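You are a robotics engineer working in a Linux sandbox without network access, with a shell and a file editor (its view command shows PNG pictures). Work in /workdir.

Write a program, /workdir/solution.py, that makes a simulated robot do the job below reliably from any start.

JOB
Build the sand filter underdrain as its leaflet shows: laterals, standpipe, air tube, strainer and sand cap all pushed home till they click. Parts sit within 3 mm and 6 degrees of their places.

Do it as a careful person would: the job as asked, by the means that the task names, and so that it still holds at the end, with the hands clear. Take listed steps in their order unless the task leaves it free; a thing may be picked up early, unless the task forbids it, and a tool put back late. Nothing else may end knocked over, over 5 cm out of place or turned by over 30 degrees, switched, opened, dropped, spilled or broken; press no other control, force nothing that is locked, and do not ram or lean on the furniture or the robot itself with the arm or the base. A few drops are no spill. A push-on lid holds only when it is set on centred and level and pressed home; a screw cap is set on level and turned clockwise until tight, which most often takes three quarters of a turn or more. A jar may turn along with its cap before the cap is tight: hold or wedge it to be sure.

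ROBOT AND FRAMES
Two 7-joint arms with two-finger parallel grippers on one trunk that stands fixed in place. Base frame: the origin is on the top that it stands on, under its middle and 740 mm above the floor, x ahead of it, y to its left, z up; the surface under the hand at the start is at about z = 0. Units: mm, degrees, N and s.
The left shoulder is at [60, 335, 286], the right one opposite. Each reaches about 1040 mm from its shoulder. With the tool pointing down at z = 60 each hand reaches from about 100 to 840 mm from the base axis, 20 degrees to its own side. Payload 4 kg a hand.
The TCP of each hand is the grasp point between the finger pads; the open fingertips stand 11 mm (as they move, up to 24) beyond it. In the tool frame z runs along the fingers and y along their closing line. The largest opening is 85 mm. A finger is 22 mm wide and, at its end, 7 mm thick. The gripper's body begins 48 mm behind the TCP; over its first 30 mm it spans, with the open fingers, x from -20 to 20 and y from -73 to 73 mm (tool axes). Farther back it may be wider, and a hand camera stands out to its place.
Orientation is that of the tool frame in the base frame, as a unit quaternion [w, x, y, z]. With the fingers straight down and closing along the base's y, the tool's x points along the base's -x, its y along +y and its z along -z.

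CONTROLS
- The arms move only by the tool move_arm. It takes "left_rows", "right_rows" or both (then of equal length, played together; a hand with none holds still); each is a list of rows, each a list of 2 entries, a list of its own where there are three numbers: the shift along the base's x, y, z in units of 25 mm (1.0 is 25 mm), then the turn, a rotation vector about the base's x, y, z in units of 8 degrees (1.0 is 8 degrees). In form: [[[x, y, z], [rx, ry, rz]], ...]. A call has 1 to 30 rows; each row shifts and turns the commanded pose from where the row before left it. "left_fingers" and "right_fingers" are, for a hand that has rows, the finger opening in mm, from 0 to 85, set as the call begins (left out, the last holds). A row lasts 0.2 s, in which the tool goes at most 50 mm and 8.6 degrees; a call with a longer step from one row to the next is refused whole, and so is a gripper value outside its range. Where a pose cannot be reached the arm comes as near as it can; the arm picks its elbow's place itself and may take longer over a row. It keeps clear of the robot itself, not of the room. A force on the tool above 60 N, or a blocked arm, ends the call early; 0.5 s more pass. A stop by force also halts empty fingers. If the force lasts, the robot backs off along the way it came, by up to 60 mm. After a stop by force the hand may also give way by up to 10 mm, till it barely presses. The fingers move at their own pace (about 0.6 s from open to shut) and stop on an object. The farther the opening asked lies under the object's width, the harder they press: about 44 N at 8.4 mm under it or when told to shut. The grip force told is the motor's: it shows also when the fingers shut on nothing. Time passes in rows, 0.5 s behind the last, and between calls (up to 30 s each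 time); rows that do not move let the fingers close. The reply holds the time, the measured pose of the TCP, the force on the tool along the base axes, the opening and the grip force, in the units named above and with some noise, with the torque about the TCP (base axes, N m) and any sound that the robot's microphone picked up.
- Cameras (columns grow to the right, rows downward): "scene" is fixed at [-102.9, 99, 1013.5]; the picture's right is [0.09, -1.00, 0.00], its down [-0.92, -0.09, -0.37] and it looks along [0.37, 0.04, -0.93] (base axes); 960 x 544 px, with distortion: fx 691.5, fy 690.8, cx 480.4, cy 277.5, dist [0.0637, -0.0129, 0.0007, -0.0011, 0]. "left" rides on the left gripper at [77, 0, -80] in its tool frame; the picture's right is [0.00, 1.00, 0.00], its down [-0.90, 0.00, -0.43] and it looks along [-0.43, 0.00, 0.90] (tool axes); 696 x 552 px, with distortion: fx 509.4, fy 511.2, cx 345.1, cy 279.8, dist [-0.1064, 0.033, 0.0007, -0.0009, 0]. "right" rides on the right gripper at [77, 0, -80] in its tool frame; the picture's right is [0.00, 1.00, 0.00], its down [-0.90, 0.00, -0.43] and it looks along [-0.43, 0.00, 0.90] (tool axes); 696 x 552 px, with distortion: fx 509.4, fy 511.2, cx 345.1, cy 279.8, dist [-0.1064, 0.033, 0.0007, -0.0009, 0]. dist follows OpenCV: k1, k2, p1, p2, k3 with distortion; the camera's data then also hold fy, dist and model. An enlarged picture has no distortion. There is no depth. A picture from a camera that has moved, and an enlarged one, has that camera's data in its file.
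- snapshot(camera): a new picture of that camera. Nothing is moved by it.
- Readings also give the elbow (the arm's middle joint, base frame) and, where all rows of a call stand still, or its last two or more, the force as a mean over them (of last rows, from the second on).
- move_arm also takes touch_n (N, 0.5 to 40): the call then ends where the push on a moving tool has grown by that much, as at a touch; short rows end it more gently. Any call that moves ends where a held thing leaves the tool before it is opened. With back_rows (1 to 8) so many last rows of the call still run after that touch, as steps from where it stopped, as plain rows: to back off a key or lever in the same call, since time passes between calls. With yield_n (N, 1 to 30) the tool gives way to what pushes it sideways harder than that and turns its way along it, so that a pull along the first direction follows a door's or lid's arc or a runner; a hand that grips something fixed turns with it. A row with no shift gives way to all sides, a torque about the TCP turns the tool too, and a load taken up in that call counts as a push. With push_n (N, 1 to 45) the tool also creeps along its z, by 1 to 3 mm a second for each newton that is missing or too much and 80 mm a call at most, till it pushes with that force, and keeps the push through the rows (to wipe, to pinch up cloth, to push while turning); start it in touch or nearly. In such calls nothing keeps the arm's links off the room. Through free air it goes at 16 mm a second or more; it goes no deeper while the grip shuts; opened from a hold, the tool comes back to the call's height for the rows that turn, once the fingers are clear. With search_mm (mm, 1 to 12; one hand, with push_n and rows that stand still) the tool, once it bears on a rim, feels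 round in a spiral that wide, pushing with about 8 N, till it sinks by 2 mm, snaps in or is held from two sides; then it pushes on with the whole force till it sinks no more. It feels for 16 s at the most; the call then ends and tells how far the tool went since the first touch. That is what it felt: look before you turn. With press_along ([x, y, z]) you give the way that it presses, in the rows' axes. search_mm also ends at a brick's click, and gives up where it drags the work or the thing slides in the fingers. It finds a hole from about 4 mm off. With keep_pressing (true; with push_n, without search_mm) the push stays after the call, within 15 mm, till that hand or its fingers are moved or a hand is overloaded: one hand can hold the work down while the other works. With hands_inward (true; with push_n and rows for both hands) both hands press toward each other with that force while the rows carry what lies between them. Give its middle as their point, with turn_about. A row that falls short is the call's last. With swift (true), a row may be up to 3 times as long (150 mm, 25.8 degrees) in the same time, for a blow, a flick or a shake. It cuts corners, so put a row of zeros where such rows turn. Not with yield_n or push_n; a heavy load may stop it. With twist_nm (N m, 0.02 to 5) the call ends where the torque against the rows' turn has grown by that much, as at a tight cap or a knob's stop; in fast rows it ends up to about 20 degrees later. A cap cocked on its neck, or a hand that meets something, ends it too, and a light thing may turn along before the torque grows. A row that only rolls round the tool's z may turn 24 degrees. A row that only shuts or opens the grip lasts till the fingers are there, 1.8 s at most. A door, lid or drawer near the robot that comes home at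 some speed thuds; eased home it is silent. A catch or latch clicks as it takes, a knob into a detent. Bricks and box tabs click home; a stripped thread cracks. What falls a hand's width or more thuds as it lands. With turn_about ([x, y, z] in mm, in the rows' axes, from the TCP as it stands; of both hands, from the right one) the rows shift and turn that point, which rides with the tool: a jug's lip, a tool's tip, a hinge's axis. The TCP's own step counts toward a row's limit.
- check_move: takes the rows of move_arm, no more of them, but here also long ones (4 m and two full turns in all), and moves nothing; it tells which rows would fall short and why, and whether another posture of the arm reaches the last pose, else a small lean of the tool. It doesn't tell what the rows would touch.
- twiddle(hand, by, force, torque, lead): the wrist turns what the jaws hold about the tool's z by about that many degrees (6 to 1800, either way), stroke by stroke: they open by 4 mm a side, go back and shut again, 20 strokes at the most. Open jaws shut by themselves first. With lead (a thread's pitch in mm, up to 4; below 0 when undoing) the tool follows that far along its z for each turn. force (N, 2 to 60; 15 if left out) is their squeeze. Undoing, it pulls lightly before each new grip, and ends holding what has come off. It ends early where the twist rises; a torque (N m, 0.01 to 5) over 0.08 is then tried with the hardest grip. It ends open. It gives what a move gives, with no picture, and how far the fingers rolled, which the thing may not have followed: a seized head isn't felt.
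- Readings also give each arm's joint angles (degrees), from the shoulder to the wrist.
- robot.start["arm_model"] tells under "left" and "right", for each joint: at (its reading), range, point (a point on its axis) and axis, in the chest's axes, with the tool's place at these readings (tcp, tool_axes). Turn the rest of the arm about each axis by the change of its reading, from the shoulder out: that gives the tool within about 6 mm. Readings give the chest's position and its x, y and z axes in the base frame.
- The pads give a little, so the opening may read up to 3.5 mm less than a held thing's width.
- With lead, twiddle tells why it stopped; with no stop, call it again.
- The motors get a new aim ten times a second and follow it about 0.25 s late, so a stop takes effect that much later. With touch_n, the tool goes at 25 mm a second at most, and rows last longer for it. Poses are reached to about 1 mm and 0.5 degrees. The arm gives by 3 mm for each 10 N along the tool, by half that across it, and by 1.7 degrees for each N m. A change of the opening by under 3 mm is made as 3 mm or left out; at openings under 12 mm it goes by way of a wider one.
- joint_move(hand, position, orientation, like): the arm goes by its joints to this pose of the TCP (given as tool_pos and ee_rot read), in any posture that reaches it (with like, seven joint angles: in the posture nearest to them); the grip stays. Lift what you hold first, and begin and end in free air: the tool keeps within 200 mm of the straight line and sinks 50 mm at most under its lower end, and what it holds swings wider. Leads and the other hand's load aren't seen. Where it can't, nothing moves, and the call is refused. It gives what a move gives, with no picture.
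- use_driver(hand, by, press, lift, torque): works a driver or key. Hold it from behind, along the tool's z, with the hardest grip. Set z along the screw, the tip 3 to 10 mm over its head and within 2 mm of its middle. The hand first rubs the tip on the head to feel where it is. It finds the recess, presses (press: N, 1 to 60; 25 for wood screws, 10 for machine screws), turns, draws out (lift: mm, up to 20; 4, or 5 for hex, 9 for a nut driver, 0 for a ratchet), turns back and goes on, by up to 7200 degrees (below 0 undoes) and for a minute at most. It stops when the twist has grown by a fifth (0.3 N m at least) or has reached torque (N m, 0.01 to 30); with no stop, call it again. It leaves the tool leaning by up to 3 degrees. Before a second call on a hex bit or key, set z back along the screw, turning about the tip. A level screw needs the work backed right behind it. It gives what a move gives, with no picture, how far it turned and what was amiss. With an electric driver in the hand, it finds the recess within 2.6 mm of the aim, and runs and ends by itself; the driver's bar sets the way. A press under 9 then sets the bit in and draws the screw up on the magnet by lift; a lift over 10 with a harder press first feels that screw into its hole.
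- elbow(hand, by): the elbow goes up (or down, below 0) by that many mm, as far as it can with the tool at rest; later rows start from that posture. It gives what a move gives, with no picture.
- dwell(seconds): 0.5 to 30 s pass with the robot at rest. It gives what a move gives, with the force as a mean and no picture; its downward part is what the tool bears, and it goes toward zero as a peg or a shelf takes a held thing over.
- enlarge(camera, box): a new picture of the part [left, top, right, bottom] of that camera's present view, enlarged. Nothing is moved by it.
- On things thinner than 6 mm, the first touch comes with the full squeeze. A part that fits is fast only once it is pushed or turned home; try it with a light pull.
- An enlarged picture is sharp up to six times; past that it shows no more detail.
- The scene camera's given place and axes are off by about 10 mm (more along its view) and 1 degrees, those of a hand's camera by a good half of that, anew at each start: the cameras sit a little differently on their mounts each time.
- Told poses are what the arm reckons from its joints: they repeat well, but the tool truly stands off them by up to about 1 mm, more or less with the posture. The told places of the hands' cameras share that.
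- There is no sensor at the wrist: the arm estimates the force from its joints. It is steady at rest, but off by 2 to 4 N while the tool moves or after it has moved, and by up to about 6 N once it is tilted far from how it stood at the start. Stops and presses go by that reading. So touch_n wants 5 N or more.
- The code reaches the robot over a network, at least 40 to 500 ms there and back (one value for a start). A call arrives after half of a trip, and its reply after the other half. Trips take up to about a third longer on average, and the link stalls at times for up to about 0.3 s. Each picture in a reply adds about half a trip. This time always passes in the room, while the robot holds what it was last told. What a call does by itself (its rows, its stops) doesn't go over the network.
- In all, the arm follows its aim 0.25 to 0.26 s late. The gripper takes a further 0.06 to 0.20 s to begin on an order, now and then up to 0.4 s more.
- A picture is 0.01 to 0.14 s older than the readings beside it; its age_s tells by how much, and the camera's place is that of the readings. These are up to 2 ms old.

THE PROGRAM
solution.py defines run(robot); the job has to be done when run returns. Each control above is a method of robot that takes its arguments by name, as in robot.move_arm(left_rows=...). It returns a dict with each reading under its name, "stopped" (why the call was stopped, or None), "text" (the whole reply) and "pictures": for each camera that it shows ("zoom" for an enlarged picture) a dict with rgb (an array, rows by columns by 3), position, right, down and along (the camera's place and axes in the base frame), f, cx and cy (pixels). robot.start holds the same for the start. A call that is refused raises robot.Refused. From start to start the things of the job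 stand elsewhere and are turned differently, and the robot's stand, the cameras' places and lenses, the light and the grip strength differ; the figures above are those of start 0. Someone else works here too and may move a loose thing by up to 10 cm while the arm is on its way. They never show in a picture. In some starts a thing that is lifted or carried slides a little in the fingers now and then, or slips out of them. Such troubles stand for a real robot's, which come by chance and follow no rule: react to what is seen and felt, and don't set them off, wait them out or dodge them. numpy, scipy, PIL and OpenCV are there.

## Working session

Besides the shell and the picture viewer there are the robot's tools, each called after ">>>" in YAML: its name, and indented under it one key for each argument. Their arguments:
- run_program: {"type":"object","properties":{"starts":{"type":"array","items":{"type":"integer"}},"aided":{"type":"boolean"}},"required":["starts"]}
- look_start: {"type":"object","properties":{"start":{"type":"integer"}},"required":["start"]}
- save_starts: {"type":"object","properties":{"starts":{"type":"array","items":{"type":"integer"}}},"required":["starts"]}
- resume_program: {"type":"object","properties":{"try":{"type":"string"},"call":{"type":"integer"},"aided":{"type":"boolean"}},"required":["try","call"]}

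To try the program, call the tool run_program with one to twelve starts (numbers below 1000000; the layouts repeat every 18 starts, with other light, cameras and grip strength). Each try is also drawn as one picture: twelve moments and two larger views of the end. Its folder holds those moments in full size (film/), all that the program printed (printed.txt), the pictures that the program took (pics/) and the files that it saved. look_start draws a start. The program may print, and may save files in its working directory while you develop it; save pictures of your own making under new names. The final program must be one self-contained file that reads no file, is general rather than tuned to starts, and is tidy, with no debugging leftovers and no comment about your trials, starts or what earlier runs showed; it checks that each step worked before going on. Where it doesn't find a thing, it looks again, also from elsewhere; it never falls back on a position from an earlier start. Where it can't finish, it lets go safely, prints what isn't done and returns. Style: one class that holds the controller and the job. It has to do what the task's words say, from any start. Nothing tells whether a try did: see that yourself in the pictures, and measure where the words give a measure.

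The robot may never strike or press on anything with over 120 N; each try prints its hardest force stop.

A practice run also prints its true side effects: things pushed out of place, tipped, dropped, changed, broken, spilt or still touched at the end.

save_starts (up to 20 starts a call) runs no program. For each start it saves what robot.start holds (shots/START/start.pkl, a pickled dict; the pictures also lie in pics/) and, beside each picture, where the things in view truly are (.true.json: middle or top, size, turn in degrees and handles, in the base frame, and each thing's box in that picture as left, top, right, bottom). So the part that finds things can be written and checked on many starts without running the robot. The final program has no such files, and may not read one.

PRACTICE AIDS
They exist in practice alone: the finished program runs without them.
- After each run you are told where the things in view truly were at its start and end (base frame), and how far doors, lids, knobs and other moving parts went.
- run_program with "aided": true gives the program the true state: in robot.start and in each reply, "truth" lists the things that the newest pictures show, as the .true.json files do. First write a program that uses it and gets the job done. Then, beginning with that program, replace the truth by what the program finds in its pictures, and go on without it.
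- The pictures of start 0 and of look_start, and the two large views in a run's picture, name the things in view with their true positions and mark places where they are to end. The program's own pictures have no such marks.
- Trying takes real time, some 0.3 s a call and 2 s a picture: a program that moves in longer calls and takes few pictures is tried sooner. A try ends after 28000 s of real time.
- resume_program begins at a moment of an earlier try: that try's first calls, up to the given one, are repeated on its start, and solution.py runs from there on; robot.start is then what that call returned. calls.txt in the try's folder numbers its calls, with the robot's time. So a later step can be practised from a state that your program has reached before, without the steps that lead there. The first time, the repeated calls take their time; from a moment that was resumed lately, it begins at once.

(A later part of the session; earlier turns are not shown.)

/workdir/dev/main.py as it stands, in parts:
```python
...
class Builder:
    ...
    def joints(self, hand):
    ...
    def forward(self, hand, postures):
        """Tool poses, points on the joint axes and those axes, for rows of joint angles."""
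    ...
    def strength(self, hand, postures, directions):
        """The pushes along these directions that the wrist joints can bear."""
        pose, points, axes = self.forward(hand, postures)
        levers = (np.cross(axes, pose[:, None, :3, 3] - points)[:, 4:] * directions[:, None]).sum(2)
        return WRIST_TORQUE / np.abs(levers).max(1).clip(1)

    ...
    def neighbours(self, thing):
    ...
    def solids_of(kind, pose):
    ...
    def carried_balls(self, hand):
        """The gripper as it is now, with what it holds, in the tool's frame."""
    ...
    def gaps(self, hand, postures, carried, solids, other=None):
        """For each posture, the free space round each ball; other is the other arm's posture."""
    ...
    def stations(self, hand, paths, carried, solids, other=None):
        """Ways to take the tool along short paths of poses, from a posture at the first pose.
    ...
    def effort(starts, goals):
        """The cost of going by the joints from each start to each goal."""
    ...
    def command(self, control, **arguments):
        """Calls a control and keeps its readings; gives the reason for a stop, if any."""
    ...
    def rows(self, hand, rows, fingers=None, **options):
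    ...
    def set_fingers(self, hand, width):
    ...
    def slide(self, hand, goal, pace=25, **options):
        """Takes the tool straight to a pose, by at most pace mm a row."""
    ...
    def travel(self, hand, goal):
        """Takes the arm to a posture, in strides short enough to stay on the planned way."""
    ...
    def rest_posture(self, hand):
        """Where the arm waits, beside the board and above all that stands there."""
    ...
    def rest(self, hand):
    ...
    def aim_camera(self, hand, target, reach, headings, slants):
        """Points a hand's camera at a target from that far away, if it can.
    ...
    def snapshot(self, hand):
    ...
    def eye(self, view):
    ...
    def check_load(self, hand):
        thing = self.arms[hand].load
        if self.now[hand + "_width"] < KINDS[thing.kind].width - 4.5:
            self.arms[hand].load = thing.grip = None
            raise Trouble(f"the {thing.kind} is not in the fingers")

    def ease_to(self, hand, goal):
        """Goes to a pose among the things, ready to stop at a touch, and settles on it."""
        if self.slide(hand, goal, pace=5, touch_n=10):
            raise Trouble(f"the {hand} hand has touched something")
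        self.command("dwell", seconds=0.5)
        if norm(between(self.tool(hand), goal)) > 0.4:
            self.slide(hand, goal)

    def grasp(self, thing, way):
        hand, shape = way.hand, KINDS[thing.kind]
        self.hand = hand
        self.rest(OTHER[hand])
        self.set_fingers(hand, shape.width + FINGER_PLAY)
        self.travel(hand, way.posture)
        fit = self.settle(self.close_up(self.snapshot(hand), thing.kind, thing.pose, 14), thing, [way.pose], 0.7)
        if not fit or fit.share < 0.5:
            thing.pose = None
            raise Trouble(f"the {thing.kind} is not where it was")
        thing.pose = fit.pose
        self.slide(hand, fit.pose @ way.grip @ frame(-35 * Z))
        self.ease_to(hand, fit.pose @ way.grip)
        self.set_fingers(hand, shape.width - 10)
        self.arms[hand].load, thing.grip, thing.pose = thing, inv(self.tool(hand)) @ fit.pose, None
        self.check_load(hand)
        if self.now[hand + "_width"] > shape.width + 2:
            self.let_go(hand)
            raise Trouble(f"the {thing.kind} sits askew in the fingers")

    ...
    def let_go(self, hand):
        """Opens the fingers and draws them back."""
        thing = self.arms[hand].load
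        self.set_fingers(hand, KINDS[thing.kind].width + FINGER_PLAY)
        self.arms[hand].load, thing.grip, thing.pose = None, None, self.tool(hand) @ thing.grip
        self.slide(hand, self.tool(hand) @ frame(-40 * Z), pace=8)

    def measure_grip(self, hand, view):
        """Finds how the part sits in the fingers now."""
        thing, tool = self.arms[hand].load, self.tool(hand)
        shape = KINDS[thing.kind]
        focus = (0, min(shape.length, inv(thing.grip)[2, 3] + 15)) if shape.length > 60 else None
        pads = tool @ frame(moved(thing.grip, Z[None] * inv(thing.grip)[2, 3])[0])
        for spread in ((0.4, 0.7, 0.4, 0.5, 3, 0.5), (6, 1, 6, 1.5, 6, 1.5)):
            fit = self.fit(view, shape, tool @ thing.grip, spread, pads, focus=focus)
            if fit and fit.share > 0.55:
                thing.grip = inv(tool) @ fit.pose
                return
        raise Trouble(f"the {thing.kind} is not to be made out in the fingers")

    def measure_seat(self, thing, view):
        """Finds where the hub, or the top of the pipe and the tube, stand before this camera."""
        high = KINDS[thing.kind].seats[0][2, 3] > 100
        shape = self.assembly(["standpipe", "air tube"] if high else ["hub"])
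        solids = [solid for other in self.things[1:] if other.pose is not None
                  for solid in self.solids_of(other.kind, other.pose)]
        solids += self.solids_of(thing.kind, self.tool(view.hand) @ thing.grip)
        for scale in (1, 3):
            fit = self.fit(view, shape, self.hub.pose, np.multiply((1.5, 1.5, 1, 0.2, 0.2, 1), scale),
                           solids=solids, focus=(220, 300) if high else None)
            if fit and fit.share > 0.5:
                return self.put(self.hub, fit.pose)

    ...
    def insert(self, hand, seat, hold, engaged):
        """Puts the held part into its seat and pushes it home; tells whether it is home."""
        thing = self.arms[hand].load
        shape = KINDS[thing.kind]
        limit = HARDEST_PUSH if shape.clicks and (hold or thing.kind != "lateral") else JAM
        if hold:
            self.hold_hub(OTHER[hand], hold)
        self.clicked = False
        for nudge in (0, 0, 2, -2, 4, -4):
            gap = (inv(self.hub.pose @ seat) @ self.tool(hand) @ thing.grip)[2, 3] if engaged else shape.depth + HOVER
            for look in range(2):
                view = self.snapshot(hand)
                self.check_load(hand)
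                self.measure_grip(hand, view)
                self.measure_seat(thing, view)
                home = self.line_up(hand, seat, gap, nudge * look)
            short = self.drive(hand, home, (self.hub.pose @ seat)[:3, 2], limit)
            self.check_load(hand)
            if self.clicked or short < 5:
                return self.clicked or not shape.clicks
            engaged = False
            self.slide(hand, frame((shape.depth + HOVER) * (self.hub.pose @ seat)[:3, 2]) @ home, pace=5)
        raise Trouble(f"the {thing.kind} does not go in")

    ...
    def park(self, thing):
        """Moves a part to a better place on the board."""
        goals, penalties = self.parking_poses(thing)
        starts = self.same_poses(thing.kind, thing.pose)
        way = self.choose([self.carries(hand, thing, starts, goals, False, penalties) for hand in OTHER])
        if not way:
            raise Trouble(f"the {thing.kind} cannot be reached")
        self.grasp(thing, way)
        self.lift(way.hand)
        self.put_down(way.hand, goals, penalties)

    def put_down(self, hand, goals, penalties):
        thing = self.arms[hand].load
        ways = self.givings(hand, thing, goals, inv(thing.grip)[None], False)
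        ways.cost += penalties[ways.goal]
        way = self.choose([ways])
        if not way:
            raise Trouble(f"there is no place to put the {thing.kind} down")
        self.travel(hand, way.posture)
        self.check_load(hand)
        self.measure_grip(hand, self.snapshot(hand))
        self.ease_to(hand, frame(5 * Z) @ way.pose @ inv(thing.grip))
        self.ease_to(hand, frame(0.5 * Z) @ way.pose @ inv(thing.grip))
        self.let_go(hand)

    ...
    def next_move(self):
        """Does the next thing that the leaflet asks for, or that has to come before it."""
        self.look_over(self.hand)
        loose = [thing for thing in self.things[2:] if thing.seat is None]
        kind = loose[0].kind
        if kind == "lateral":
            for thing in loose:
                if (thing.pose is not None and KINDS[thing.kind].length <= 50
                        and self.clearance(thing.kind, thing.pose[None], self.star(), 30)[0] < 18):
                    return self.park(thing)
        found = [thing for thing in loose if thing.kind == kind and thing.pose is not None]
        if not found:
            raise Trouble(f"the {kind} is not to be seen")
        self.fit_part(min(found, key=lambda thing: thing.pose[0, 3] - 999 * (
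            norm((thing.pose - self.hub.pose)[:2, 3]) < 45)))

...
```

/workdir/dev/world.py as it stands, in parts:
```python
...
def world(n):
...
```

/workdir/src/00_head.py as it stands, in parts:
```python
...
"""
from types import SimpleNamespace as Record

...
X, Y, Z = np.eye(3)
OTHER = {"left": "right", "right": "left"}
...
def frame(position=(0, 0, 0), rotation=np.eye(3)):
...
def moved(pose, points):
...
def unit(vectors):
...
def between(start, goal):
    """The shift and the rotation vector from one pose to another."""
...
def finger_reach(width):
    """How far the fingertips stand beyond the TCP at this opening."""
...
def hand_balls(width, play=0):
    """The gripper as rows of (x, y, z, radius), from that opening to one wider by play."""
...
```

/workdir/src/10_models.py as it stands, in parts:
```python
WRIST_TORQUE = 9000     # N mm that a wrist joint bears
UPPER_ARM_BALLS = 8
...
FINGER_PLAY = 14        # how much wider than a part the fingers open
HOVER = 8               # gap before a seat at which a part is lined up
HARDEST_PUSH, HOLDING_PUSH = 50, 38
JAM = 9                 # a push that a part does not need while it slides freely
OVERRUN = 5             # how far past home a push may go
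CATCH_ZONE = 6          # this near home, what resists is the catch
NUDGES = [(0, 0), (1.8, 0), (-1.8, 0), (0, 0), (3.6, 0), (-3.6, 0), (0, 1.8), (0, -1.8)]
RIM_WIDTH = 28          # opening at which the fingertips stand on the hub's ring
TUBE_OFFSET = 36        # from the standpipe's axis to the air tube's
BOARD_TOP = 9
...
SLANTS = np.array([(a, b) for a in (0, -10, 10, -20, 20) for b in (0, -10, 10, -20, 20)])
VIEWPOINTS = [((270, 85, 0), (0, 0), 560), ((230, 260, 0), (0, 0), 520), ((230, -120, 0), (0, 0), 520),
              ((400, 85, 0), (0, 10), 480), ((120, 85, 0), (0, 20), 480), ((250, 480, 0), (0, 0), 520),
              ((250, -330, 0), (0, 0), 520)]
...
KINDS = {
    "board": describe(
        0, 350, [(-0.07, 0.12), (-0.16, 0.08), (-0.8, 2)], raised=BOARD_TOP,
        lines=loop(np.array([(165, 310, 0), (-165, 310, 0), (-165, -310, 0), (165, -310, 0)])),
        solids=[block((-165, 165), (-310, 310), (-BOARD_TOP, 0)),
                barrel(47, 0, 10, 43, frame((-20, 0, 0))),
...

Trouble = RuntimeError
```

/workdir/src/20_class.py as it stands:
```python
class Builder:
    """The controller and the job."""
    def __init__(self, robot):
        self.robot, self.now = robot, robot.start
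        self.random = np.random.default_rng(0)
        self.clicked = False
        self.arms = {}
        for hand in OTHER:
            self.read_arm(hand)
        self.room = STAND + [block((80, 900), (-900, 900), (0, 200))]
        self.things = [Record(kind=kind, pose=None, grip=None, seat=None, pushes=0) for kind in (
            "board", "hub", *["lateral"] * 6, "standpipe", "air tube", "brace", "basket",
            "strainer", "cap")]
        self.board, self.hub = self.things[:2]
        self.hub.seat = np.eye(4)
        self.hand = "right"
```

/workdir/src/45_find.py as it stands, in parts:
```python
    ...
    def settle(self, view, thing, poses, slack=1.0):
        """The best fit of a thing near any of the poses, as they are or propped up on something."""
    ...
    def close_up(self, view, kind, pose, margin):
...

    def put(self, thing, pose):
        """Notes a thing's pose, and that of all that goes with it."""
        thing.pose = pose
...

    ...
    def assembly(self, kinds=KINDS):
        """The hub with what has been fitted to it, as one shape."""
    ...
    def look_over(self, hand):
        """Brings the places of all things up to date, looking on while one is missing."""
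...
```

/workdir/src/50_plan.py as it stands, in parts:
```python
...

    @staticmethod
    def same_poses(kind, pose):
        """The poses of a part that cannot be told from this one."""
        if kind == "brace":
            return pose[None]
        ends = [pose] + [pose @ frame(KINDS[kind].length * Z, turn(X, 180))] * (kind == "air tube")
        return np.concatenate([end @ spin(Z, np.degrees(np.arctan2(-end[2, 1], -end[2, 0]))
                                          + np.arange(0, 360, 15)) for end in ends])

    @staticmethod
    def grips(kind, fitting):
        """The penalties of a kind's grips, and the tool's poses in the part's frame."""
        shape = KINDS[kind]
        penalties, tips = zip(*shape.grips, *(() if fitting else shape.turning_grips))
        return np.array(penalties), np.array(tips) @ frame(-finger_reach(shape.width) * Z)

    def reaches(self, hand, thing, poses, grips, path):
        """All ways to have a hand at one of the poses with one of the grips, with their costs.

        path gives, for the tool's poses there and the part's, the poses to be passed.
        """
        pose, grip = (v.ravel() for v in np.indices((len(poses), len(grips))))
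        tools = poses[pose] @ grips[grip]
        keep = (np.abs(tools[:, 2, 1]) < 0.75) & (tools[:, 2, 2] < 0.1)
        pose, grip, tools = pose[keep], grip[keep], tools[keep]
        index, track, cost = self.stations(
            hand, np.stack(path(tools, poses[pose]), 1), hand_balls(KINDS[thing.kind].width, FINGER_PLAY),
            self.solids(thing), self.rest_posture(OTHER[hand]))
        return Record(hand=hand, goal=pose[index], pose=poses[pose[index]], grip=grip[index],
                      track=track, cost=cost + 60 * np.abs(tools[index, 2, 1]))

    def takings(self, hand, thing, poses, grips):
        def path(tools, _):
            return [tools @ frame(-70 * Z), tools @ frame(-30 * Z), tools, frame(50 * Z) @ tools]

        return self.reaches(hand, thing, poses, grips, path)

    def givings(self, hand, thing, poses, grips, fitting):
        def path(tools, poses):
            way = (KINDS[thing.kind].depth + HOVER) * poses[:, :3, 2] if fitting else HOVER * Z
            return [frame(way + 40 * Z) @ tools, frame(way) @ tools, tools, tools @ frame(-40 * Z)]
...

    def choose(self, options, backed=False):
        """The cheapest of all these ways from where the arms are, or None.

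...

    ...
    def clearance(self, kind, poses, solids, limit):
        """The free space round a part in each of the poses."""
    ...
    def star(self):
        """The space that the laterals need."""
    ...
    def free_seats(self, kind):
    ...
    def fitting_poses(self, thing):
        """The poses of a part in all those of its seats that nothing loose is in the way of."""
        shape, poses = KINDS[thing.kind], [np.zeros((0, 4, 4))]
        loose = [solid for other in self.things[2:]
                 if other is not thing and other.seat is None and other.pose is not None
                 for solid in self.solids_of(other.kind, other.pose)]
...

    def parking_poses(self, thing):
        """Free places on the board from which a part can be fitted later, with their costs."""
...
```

```bash
cd /workdir; python3 - <<'E'
p='src/20_class.py'; s=open(p).read()
a=s.index("        self.things = ["); 
s=s[:a]+'''        self.things = [
            Record(kind=kind, pose=None, grip=None, seat=None, home=False, presses=0, origin=None)
            for kind in ("board", "hub", *["lateral"] * 6, "standpipe", "air tube", "brace",
                         "basket", "strainer", "cap")]
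        self.board, self.hub, *self.parts = self.things
        self.hub.seat = np.eye(4)
        self.hand = "right"

'''
open(p,'w').write(s)

p='src/50_plan.py'; s=open(p).read()
a=s.index("    @staticmethod\n    def grips("); b=s.index("    def choose(")
s=s[:a]+'''    @staticmethod
    def tool_poses(grips, width):
        """The penalties of these grips, and the tool's poses in the part's frame."""
        penalties, tips = map(np.array, zip(*grips))
        return penalties, tips @ frame(-finger_reach(width) * Z)

    def reaches(self, hand, thing, poses, grips, path, balls=None):
        """All ways to have a hand at one of the poses with one of the grips, with their costs.

        path gives, for the tool's poses there and the part's, the poses to be passed.
        """
        pose, grip = (v.ravel() for v in np.indices((len(poses), len(grips))))
        tools = poses[pose] @ grips[grip]
        keep = (np.abs(tools[:, 2, 1]) < 0.75) & (tools[:, 2, 2] < 0.1)
        pose, grip, tools = pose[keep], grip[keep], tools[keep]
        balls = hand_balls(KINDS[thing.kind].width, FINGER_PLAY) if balls is None else balls
        index, track, cost = self.stations(hand, np.stack(path(tools, poses[pose]), 1), balls,
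                                           self.solids(thing), self.rest_posture(OTHER[hand]))
        return Record(hand=hand, goal=pose[index], pose=poses[pose[index]], choice=grip[index],
                      grip=grips[grip[index]], track=track, cost=cost + 60 * np.abs(tools[index, 2, 1]))

    def takings(self, hand, thing, poses, grips):
        def path(tools, _):
            return [tools @ frame(-70 * Z), tools @ frame(-30 * Z), tools, frame(50 * Z) @ tools]

        return self.reaches(hand, thing, poses, grips, path)

    def givings(self, hand, thing, poses, grips, fitting):
        def path(tools, poses):
            way = (KINDS[thing.kind].depth + HOVER) * poses[:, :3, 2] if fitting else HOVER * Z
            return [frame(way + 40 * Z) @ tools, frame(way) @ tools, tools, tools @ frame(-40 * Z)]

        ways = self.reaches(hand, thing, poses, grips, path)
        if fitting and KINDS[thing.kind].clicks:
            ways.cost += 4 * self.weakness(ways)
        return ways

    def pushings(self, hand, thing):
        """The ways to press the fingertips on the rear end of a part in its seat."""
        def path(tools, poses):
            behind_it = frame((CATCH_ZONE + HOVER) * poses[:, :3, 2]) @ tools
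            return [frame(40 * Z) @ behind_it, behind_it, tools]

        shape = KINDS[thing.kind]
        penalties, grips = self.tool_poses(shape.pushes, shape.push_width)
        ways = self.reaches(hand, thing, self.same_poses(thing.kind, thing.pose), grips, path,
                            hand_balls(shape.push_width))
        ways.cost += penalties[ways.choice] + 20 * self.weakness(ways)
        return ways

    def weakness(self, ways):
        """By how much the wrist falls short of the hardest push in each of these ways."""
        if not len(ways.cost):
            return 0
        return (HARDEST_PUSH - self.strength(ways.hand, ways.track[:, 2], ways.pose[:, :3, 2])).clip(0)

    def carries(self, hand, thing, starts, goals, fitting, penalties=0):
        """The ways to pick a thing up at any of the starts, costed up to the best of the goals."""
        shape = KINDS[thing.kind]
        grip_penalties, grips = self.tool_poses(
            [*shape.grips, *(() if fitting else shape.turning_grips)], shape.width)
        take = self.takings(hand, thing, starts, grips)
        used = np.unique(take.choice)
        give = self.givings(hand, thing, goals, grips[used], fitting)
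        onward = self.effort(take.track[:, -1], give.track[:, 0]) + give.cost
        onward += np.broadcast_to(penalties, len(goals))[give.goal]
        onward[take.choice[:, None] != used[give.choice]] = np.inf
        take.cost += grip_penalties[take.choice] + onward.min(1, initial=np.inf)
        return take

'''+s[b:]
s=s.replace("for other in self.things[2:]\n","for other in self.parts\n")
s=s.replace("return WRIST","return WRIST")
open(p,'w').write(s)
p='src/10_models.py'; s=open(p).read()
s=s.replace("WRIST_TORQUE = 9000     # N mm that a wrist joint bears","WRIST_TORQUE = 8500     # N mm that a wrist joint may be loaded with")
open(p,'w').write(s)
E
cat > src/60_job.py <<'E'

    # ------------------------------------------------------------------ handling parts

    def force(self, hand):
        return np.array(self.now[hand + "_force"], float)

    def check_load(self, hand):
        thing = self.arms[hand].load
        if self.now[hand + "_width"] < KINDS[thing.kind].width - 4.5:
            self.set_fingers(hand, KINDS[thing.kind].width + FINGER_PLAY)
            self.arms[hand].load = thing.grip = None
            raise Trouble(f"the {thing.kind} is not in the fingers")

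    def ease_to(self, hand, goal):
        """Goes to a pose among the things, ready to stop at a touch, and settles on it."""
        stopped = self.slide(hand, goal, pace=5, touch_n=10)
        if stopped:
            raise Trouble(f"the {hand} hand was {stopped}")
        self.command("dwell", seconds=0.5)
        if norm(between(self.tool(hand), goal)) > 0.4:
            self.slide(hand, goal)

    def take_turn(self, way, width):
        """Clears the other arm away and brings a hand to where a way begins."""
        self.hand = way.hand
        self.rest(OTHER[way.hand])
        self.set_fingers(way.hand, width)
        self.travel(way.hand, way.posture)

    def grasp(self, thing, way):
        """Looks at a part from close by, grips it and lifts it."""
        hand, shape = way.hand, KINDS[thing.kind]
        self.take_turn(way, shape.width + FINGER_PLAY)
        view = self.close_up(self.snapshot(hand), thing.kind, thing.pose, 14)
        fit = self.settle(view, thing, [way.pose], 0.7)
        if not fit or fit.share < 0.5:
            thing.pose = None
            raise Trouble(f"the {thing.kind} is not where it was")
        thing.pose = thing.origin = fit.pose
        self.slide(hand, fit.pose @ way.grip @ frame(-35 * Z))
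        self.ease_to(hand, fit.pose @ way.grip)
        self.set_fingers(hand, shape.width - 10)
        self.arms[hand].load, thing.grip, thing.pose = thing, inv(self.tool(hand)) @ fit.pose, None
        self.check_load(hand)
        if self.now[hand + "_width"] > shape.width + 2:
            self.let_go(hand)
            raise Trouble(f"the {thing.kind} sits askew in the fingers")
        self.slide(hand, frame(50 * Z) @ self.tool(hand), pace=10)
        self.check_load(hand)

    def let_go(self, hand):
        """Opens the fingers and draws them back."""
        thing = self.arms[hand].load
        self.set_fingers(hand, KINDS[thing.kind].width + FINGER_PLAY)
        self.arms[hand].load, thing.grip, thing.pose = None, None, self.tool(hand) @ thing.grip
        self.slide(hand, self.tool(hand) @ frame(-40 * Z), pace=8)

    def measure_grip(self, hand, view):
        """Finds how the part sits in the fingers now: turned between the pads, or slid as well."""
        self.check_load(hand)
        thing, tool = self.arms[hand].load, self.tool(hand)
        shape, place = KINDS[thing.kind], inv(thing.grip)[2, 3]
        focus = (0, place + 15) if shape.length > 60 else None
        pads = tool @ frame(moved(thing.grip, place * Z[None])[0])
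        shift = 0.4 if shape.width < 10 else 1.5    # a thin part's distance cannot be seen
        fits = [self.fit(view, shape, tool @ thing.grip, spread, pads, focus=focus)
                for spread in ((shift, 0.7, shift, 0.5, 3, 0.5), (5, 1, 5, 1.5, 7, 1.5))]
        shares = [fit.share - doubt if fit else 0 for fit, doubt in zip(fits, (0, 0.05))]
        if max(shares) < 0.5:
            raise Trouble(f"the {thing.kind} is not to be made out in the fingers")
        thing.grip = inv(tool) @ fits[np.argmax(shares)].pose

    def measure_seat(self, kind, view):
        """Finds where the hub, or the top of the pipe and the tube, stand before this camera."""
        high = KINDS[kind].seats[0][2, 3] > 100
        shape = self.assembly(["standpipe", "air tube"] if high else ["hub"])
        solids, load = self.neighbours(self.board), self.arms[view.hand].load
        if load:
            solids += self.solids_of(kind, self.tool(view.hand) @ load.grip)
        for scale in (1, 3):
            fit = self.fit(view, shape, self.hub.pose, np.multiply((1.5, 1.5, 1, 0.2, 0.2, 1), scale),
                           solids=solids, focus=(220, 300) if high else None)
            if fit and fit.share > 0.5:
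                return self.put(self.hub, fit.pose)

    def line_up(self, hand, seat, nudge=(0, 0)):
        """Brings the held part onto its seat's axis, just short of it; gives the tool's pose at home."""
        thing, home = self.arms[hand].load, self.hub.pose @ seat
        if thing.kind != "brace":
            across = unit(np.cross((self.tool(hand) @ thing.grip)[:3, 1], home[:3, 2]))
            home[:3, :2] = np.c_[across, np.cross(home[:3, 2], across)]
        home = home @ frame((*nudge, 0))
        self.ease_to(hand, home @ frame((KINDS[thing.kind].depth + HOVER) * Z) @ inv(thing.grip))
        return home @ inv(thing.grip)

    def drive(self, hand, home, axis, depth, limit):
        """Goes along an axis to the tool's pose at home, in short steps, and pushes with up to limit.

        The held part's tip is kept on the axis till it is in its seat. The arm yields askew to
        a push, so each step then undoes that drift. Ends with the arm relaxed, and tells how
        far short of home it has stayed and how hard it has pushed.
        """
        start, unloaded, load = self.tool(hand), self.force(hand), self.arms[hand].load
        tip = load.grip[:, 3] if load else (0, 0, 0, 1)
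        limit = min(limit, self.strength(hand, self.joints(hand)[None], axis[None])[0])
        ordered, line, self.clicked = np.zeros(6), home, False
        for _ in range(40):
            pose, push = self.tool(hand), (self.force(hand) - unloaded) @ axis
            short = (pose - home)[:3, 3] @ axis
            if self.clicked or push > (limit if short < CATCH_ZONE else JAM) or short < -OVERRUN:
                break
            if push < 5 and short < depth - 2:
                line = pose
            step = between(pose, line) if push > 5 else np.r_[(line - pose)[:3] @ tip, 0, 0, 0]
            pace = 8 if 14 < short < depth - 16 else 1.5 if push > limit - 8 else 2.5
            step[:3] -= axis * (step[:3] @ axis + pace)
            ordered += step
            if self.rows(hand, [step / 2] * 2):
                return short, push
        self.rows(hand, [(between(start, self.tool(hand)) - ordered) / 4] * 4)
        return short, push

    def hold_hub(self, hand, hold):
        """Presses the hub down with the fingertips, and the board with it."""
        self.set_fingers(hand, RIM_WIDTH)
        self.travel(hand, hold.posture)
        self.ease_to(hand, frame(3 * Z) @ hold.tool)
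        self.rows(hand, np.zeros((6, 6)), push_n=HOLDING_PUSH, press_along=[0, 0, -1], keep_pressing=True)

    def withdraw(self, hand):
        self.rows(hand, [np.r_[8 * Z, 0, 0, 0]] * 7)

    def insert(self, hand, seat, limit):
        """Slides the held part into its seat; after a miss it looks again and tries beside it."""
        thing = self.arms[hand].load
        shape = KINDS[thing.kind]
        for nudge in [None] + NUDGES:
            view = self.snapshot(hand)
            self.measure_grip(hand, view)
            self.measure_seat(thing.kind, view)
            home, axis = self.line_up(hand, seat, nudge or (0, 0)), (self.hub.pose @ seat)[:3, 2]
            if not nudge:
                continue
            short, _ = self.drive(hand, home, axis, shape.depth, limit)
            self.check_load(hand)
            if self.clicked or short < (CATCH_ZONE if shape.clicks else 2.5):
                return
            self.slide(hand, frame((shape.depth + HOVER - short) * axis) @ self.tool(hand), pace=5)
            if shape.width < 10 and not -3 < short - shape.depth < 1:
                thing.grip = thing.grip @ frame((shape.depth - short) * Z)
        raise Trouble(f"the {thing.kind} does not go in")

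    def fit_part(self, thing):
        """Takes a part to its seat and pushes it in as far as the grip allows."""
        shape, backed = KINDS[thing.kind], thing.kind == "lateral"
        starts, goals = self.same_poses(thing.kind, thing.pose), self.fitting_poses(thing)
        way = self.choose([self.carries(hand, thing, starts, goals, True) for hand in OTHER])
        if not way:
            return self.park(thing)
        hand = way.hand
        self.grasp(thing, way)
        way = self.choose([self.givings(hand, thing, goals, way.grip[None], True)], backed)
        if not way:
            raise Trouble(f"the {thing.kind} cannot be brought to its seat")
        self.travel(hand, way.posture)
        if way.hold:
            self.hold_hub(OTHER[hand], way.hold)
        seat = min(self.free_seats(thing.kind), key=lambda s: norm((self.hub.pose @ s - way.pose)[:3, 3]))
        self.insert(hand, seat, HARDEST_PUSH if shape.clicks and (way.hold or not backed) else JAM)
        self.let_go(hand)
        thing.seat, thing.pose, thing.home = seat, self.hub.pose @ seat, self.clicked or not shape.clicks
        if way.hold:
            self.withdraw(OTHER[hand])

    def press(self, thing):
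        """Pushes a part that is in its seat with the fingertips till it clicks."""
        backed = thing.kind == "lateral"
        thing.presses += 1
        way = self.choose([self.pushings(hand, thing) for hand in OTHER], backed)
        if not way or backed and not way.hold:
            raise Trouble(f"the {thing.kind} cannot be reached to press it home")
        hand, contact = way.hand, inv(self.hub.pose) @ way.pose @ way.grip
        self.take_turn(way, KINDS[thing.kind].push_width)
        if way.hold:
            self.hold_hub(OTHER[hand], way.hold)
        self.measure_seat(thing.kind, self.snapshot(hand))
        home, axis = self.hub.pose @ contact, thing.pose[:3, 2]
        behind_it = frame((CATCH_ZONE + HOVER) * axis) @ home
        self.ease_to(hand, behind_it)
        short, push = self.drive(hand, home, axis, 0, HARDEST_PUSH)
        self.slide(hand, behind_it, pace=5)
        thing.home = self.clicked
        self.withdraw(hand)
        if way.hold:
            self.withdraw(OTHER[hand])
        if not thing.home and (push < JAM or short > CATCH_ZONE):
            thing.seat, thing.pose, thing.presses = None, None, 0
            raise Trouble(f"the {thing.kind} is not in its seat")

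    def park(self, thing):
        """Moves a part to a better place on the board."""
        goals, penalties = self.parking_poses(thing)
        starts = self.same_poses(thing.kind, thing.pose)
        way = self.choose([self.carries(hand, thing, starts, goals, False, penalties) for hand in OTHER])
        if not way:
            raise Trouble(f"the {thing.kind} cannot be reached")
        self.grasp(thing, way)
        self.put_down(way.hand, goals, penalties)

    def put_down(self, hand, goals, penalties):
        thing = self.arms[hand].load
        ways = self.givings(hand, thing, goals, inv(thing.grip)[None], False)
        ways.cost += penalties[ways.goal]
        way = self.choose([ways])
        if not way:
            raise Trouble(f"there is no place to put the {thing.kind} down")
        self.travel(hand, way.posture)
        with suppress(Trouble):
            self.measure_grip(hand, self.snapshot(hand))
        if not self.arms[hand].load:
            return
        goal = way.pose @ inv(thing.grip)
        if not self.slide(hand, frame(6 * Z) @ goal, pace=5, touch_n=8):
            self.slide(hand, frame(0.5 * Z) @ goal, pace=2, touch_n=6)
        self.check_load(hand)
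        self.let_go(hand)

    # ------------------------------------------------------------------ the job

    def pending(self):
        """The parts that are not home, but for those that no pressing has made click."""
        return [thing for thing in self.parts if not thing.home and thing.presses < 3]

    def next_move(self):
        """Does the next thing that the leaflet asks for, or that has to come before it."""
        self.look_over(self.hand)
        kind = self.pending()[0].kind
        due = [thing for thing in self.pending() if thing.kind == kind]
        for thing in due:
            if thing.seat is not None:
                return self.press(thing)
        for thing in self.pending() if kind == "lateral" else ():
            if (thing.pose is not None and KINDS[thing.kind].length <= 50
                    and self.clearance(thing.kind, thing.pose[None], self.star(), 30)[0] < 18):
                return self.park(thing)
        found = [thing for thing in due if thing.pose is not None]
        if not found:
            return self.search_seats(self.hand, due[0])
        self.fit_part(min(found, key=lambda thing: (
            self.clearance(kind, thing.pose[None], self.star(), 10)[0] > 5, thing.pose[0, 3])))

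    def recover(self):
        """Draws the hands back from the things, and lays down what they still hold."""
        for hand, arm in self.arms.items():
            self.command("dwell", seconds=0.5)
            if arm.load:
                with suppress(Trouble):
                    self.check_load(hand)
            if self.gaps(hand, self.joints(hand)[None], self.carried_balls(hand), self.solids()).min() < 20:
                back = Z if arm.load else unit(0.3 * Z - self.tool(hand)[:3, 2])
                self.slide(hand, frame(40 * back) @ self.tool(hand), pace=8)
        for hand, arm in self.arms.items():
            if arm.load:
                goals, penalties = self.parking_poses(arm.load)
                former = self.same_poses(arm.load.kind, arm.load.origin)
                self.rest(OTHER[hand])
                self.put_down(hand, np.r_[goals, former], np.r_[penalties, np.zeros(len(former))])

    def attempt(self, step, *arguments):
        """Does a step, and after a setback gets ready for another; tells whether it went through."""
        for action in [lambda: step(*arguments)] + [self.recover] * 3:
            try:
                action()
                return action != self.recover
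            except (Trouble, self.robot.Refused) as trouble:
                print("Setback:", trouble)
        return False

    def build(self):
        if all(any(self.attempt(self.get_bearings, hand) for _ in range(3)) for hand in OTHER):
            setbacks = 0
            for _ in range(60):
                if not self.pending() or setbacks == 5:
                    break
                setbacks = 0 if self.attempt(self.next_move) else setbacks + 1
        for hand in OTHER:
            self.attempt(self.rest, hand)
        undone = [thing.kind for thing in self.parts if not thing.home]
        print("Not home: " + ", ".join(undone) if undone else "The underdrain is built.")


def run(robot):
    Builder(robot).build()
E
python3 - <<'E'
p='/workdir/src/00_head.py'; s=open(p).read()
s=s.replace("from types import","from contextlib import suppress\nfrom types import")
open(p,'w').write(s)
p='/workdir/src/10_models.py'; s=open(p).read()
s=s.replace("Trouble = RuntimeError\n",'\nclass Trouble(RuntimeError):\n    pass\n\n\n') if 0 else s.replace("Trouble = RuntimeError\n","Trouble = RuntimeError\n\n\n")
open(p,'w').write(s)
p='/workdir/src/45_find.py'; s=open(p).read()
s=s.replace('''    def put(self, thing, pose):''','''    def search_seats(self, hand, thing):
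        """Looks whether a part that is nowhere on the table has slipped into its seat."""
        shape = KINDS[thing.kind]
        for seat in self.free_seats(thing.kind):
            pose = self.hub.pose @ seat
            middle = moved(pose, shape.length / 2 * Z[None])[0]
            if self.aim_camera(hand, middle, 280, range(0, 360, 30), SLANTS + (0, -35)):
                view = self.close_up(self.snapshot(hand), thing.kind, pose, 15)
                fit = self.fit(view, shape, pose, (2, 2, 2, 1.5, 1.5, 1.5), solids=self.neighbours(thing))
                if fit and fit.share > 0.6 and fit.shown > 0.3:
                    thing.seat, thing.pose, thing.home = seat, pose, not shape.clicks
                    return
        raise Trouble(f"the {thing.kind} is not to be seen")

    def put(self, thing, pose):''')
open(p,'w').write(s)
E
bash dev/build.sh
cat > dev/p2.py <<'E'
from world import *
import sys
def dry(n,weak):
    r,b=world(n); log=[]
    def grasp(thing,way):
        b.take_turn(way,KINDS[thing.kind].width+14); thing.origin=way.pose
        b.slide(way.hand,way.pose@way.grip); b.set_fingers(way.hand,KINDS[thing.kind].width)
        b.arms[way.hand].load,thing.grip,thing.pose=thing,inv(way.grip),None; b.slide(way.hand,frame(50*Z)@b.tool(way.hand))
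        log.append(f"{thing.kind[:5]}:{way.hand[0]}{np.degrees(np.arcsin(-way.grip[2,2])):.0f}/{way.cost:.0f}")
    def drive(hand,home,axis,depth,limit):
        b.slide(hand,home); st=b.strength(hand,b.joints(hand)[None],axis[None])[0]; th=b.arms[hand].load
        if not th: log.append(f"p:{hand[0]}{np.degrees(np.arcsin(-b.tool(hand)[:3,2]@axis)):.0f}")
        log[-1]+=(f">{np.degrees(np.arctan2(axis[1],axis[0]))%360:.0f}" if axis[2]<.5 else '')+f"({min(st,99):.0f})"+('WEAK' if axis[2]<.5 and limit<20 else '')
        b.clicked=not th or (not weak and limit>20); return 0,50
    pd=b.put_down
    def put_down(hand,g,p):
        th=b.arms[hand].load; pd(hand,g,p); log[-1]+=f">P{(th.pose-b.hub.pose)[:2,3].round().astype(int)}"
    b.grasp,b.drive,b.put_down=grasp,drive,put_down
    b.measure_grip=b.measure_seat=lambda *a:None; b.snapshot=lambda h:None
    b.look_over=lambda h:(b.rest(OTHER[h]),b.aim_camera(h,np.array(VIEWPOINTS[0][0]),560,(0,20,-20),SLANTS))
    t0=time.time()
    for _ in range(35):
        if not b.pending(): break
        try: b.next_move()
        except Trouble as e: log.append('TROUBLE '+str(e)); pickle.dump({k:v for k,v in b.__dict__.items() if not callable(v) and k!='robot'},open(f'/tmp/tr{n}.pkl','wb')); break
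    print(n,f'sim {r.t:.0f} cpu {time.time()-t0:.0f}',' '.join(log),flush=True)
for n in map(int,sys.argv[2:]): dry(n,int(sys.argv[1]))
E
cd dev; (OMP_NUM_THREADS=1 python3 p2.py 1 0 3 > /tmp/a.txt 2>&1 &  OMP_NUM_THREADS=1 python3 p2.py 1 4 1 > /tmp/b.txt 2>&1; wait); cat /tmp/a.txt /tmp/b.txt | tail -30
```

```text
1506 dev/main.py
0 sim 768 cpu 21 brace:r50/23>P[-100 -170] strai:r45/-19>P[ 80 130] cap:r70/-3>P[-80 130] later:l45/99>30(49) p:l45>30(50) later:l45/123>90(63) p:l45>90(68) later:l45/133>270(52) p:l45>270(54) later:l35/157>210(49) p:l45>210(52) later:l35/173>330(47) p:r45>330(55) later:l-0/239>150(45) TROUBLE the right arm finds no free way
3 sim 11 cpu 4 TROUBLE the right arm finds no free way
4 sim 725 cpu 20 brace:r90/22>P[  80 -170] baske:r50/-45>P[-100 -170] strai:l45/16>P[ 80 130] cap:r70/19>P[-80 130] later:l45/105>30(50) p:l45>30(50) later:l45/151>90(56) p:l45>90(63) later:l45/152>270(53) p:l45>270(52) later:l45/163>330(46) p:r35>330(52) later:l25/162>210(49) TROUBLE the lateral cannot be reached to press it home
1 sim 788 cpu 27 brace:r90/10>P[  80 -170] baske:r50/-55>P[-100 -170] strai:r45/-11>P[ 80 130] cap:r70/-5>P[-80 130] later:l45/100>30(51) p:l35>30(50) later:l55/166>90(57) p:l45>90(66) later:l45/152>210(53) p:l45>210(54) later:l45/167>270(54) p:r45>270(56) later:l35/161>330(39) p:r45>330(57) later:r-15/206>150(47)WEAK TROUBLE the right arm finds no free way
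```

```bash
cd /workdir/dev; python3 - <<'E'
s=open('p2.py').read()
s=s.replace("    t0=time.time()\n","""    rt=b.route
    def route(hand,goal):
        try: return rt(hand,goal)
        except Trouble:
            import traceback; ends=np.array([b.joints(hand),goal]); g=b.gaps(hand,ends,b.carried_balls(hand),b.solids())
            print('NOWAY',[f.name for f in traceback.extract_stack()[-5:-1]],hand,ends.round(),g.min(1),g.argmin(1),b.forward(hand,ends)[0][:,:3,3],b.forward(hand,ends)[0][:,:3,2],'other',b.joints(OTHER[hand]).round(),b.tool(OTHER[hand])[:3,3])
            print(b.gaps(hand,np.linspace(*ends,20),b.carried_balls(hand),b.solids()).min(1)); raise
    b.route=route
    t0=time.time()
""")
open('p2.py','w').write(s)
E
(OMP_NUM_THREADS=1 python3 p2.py 1 0 3 > /tmp/a.txt 2>&1 &  OMP_NUM_THREADS=1 python3 p2.py 1 1 > /tmp/b.txt 2>&1; wait); cat /tmp/a.txt /tmp/b.txt | grep -v sim
```

```text
NOWAY ['next_move', 'press', 'take_turn', 'travel'] right [[ -22.   13.    0.   74.   -0.   93.   -8.]
 [ 139.   77.   74.   85.  -21.   58. -123.]] [40.  25.6] [ 0 74] [[ 440.  -480.   400. ]
 [ 160.4  187.9  100.4]] [[-0.   0.  -1. ]
 [ 0.8 -0.  -0.6]] other [-44.  18.   0.  67.  -0.  94.  14.] [380. 640. 400.]
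[ 40.   40.   40.   40.   40.   40.   36.9  29.9  33.   40.   40.   38.4  24.2  32.9  -2.2 -52.4 -61.9 -10.2  16.   25.6]
NOWAY ['park', 'grasp', 'take_turn', 'travel'] right [[  84.   14.    0.   68.   25.   94.  -82.]
 [ 132.   85.   70.   64.  -18.   91. -145.]] [40. 37.] [ 0 17] [[234.3  84.8 454.4]
 [114.2 133.9  66.3]] [[ 0.4  0.  -0.9]
 [ 0.7 -0.4 -0.5]] other [-44.  18.   0.  67.  -0.  94.  14.] [380. 640. 400.]
[ 40.   40.   40.   40.   40.   36.9  21.4   0.8 -18.5 -40.  -64.2 -80.3 -59.1 -41.2 -27.5 -10.5   7.6  18.6  29.6  37. ]
NOWAY ['next_move', 'press', 'take_turn', 'travel'] right [[  84.   15.    0.   68.   25.   94.  -81.]
 [ 128.   68.   49.   78.    6.   72. -134.]] [40. 25.] [0 6] [[234.5  85.7 455. ]
 [160.  145.6 101. ]] [[ 0.4  0.  -0.9]
 [ 0.8 -0.3 -0.6]] other [-44.  18.   0.  67.  -0.  94. -16.] [380. 640. 400.]
[ 40.   40.   40.   40.   40.   40.   30.2  15.5   1.6 -13.5 -32.1 -50.2 -66.8 -71.5 -57.5 -40.3 -22.6  -5.1   9.7  25. ]
```

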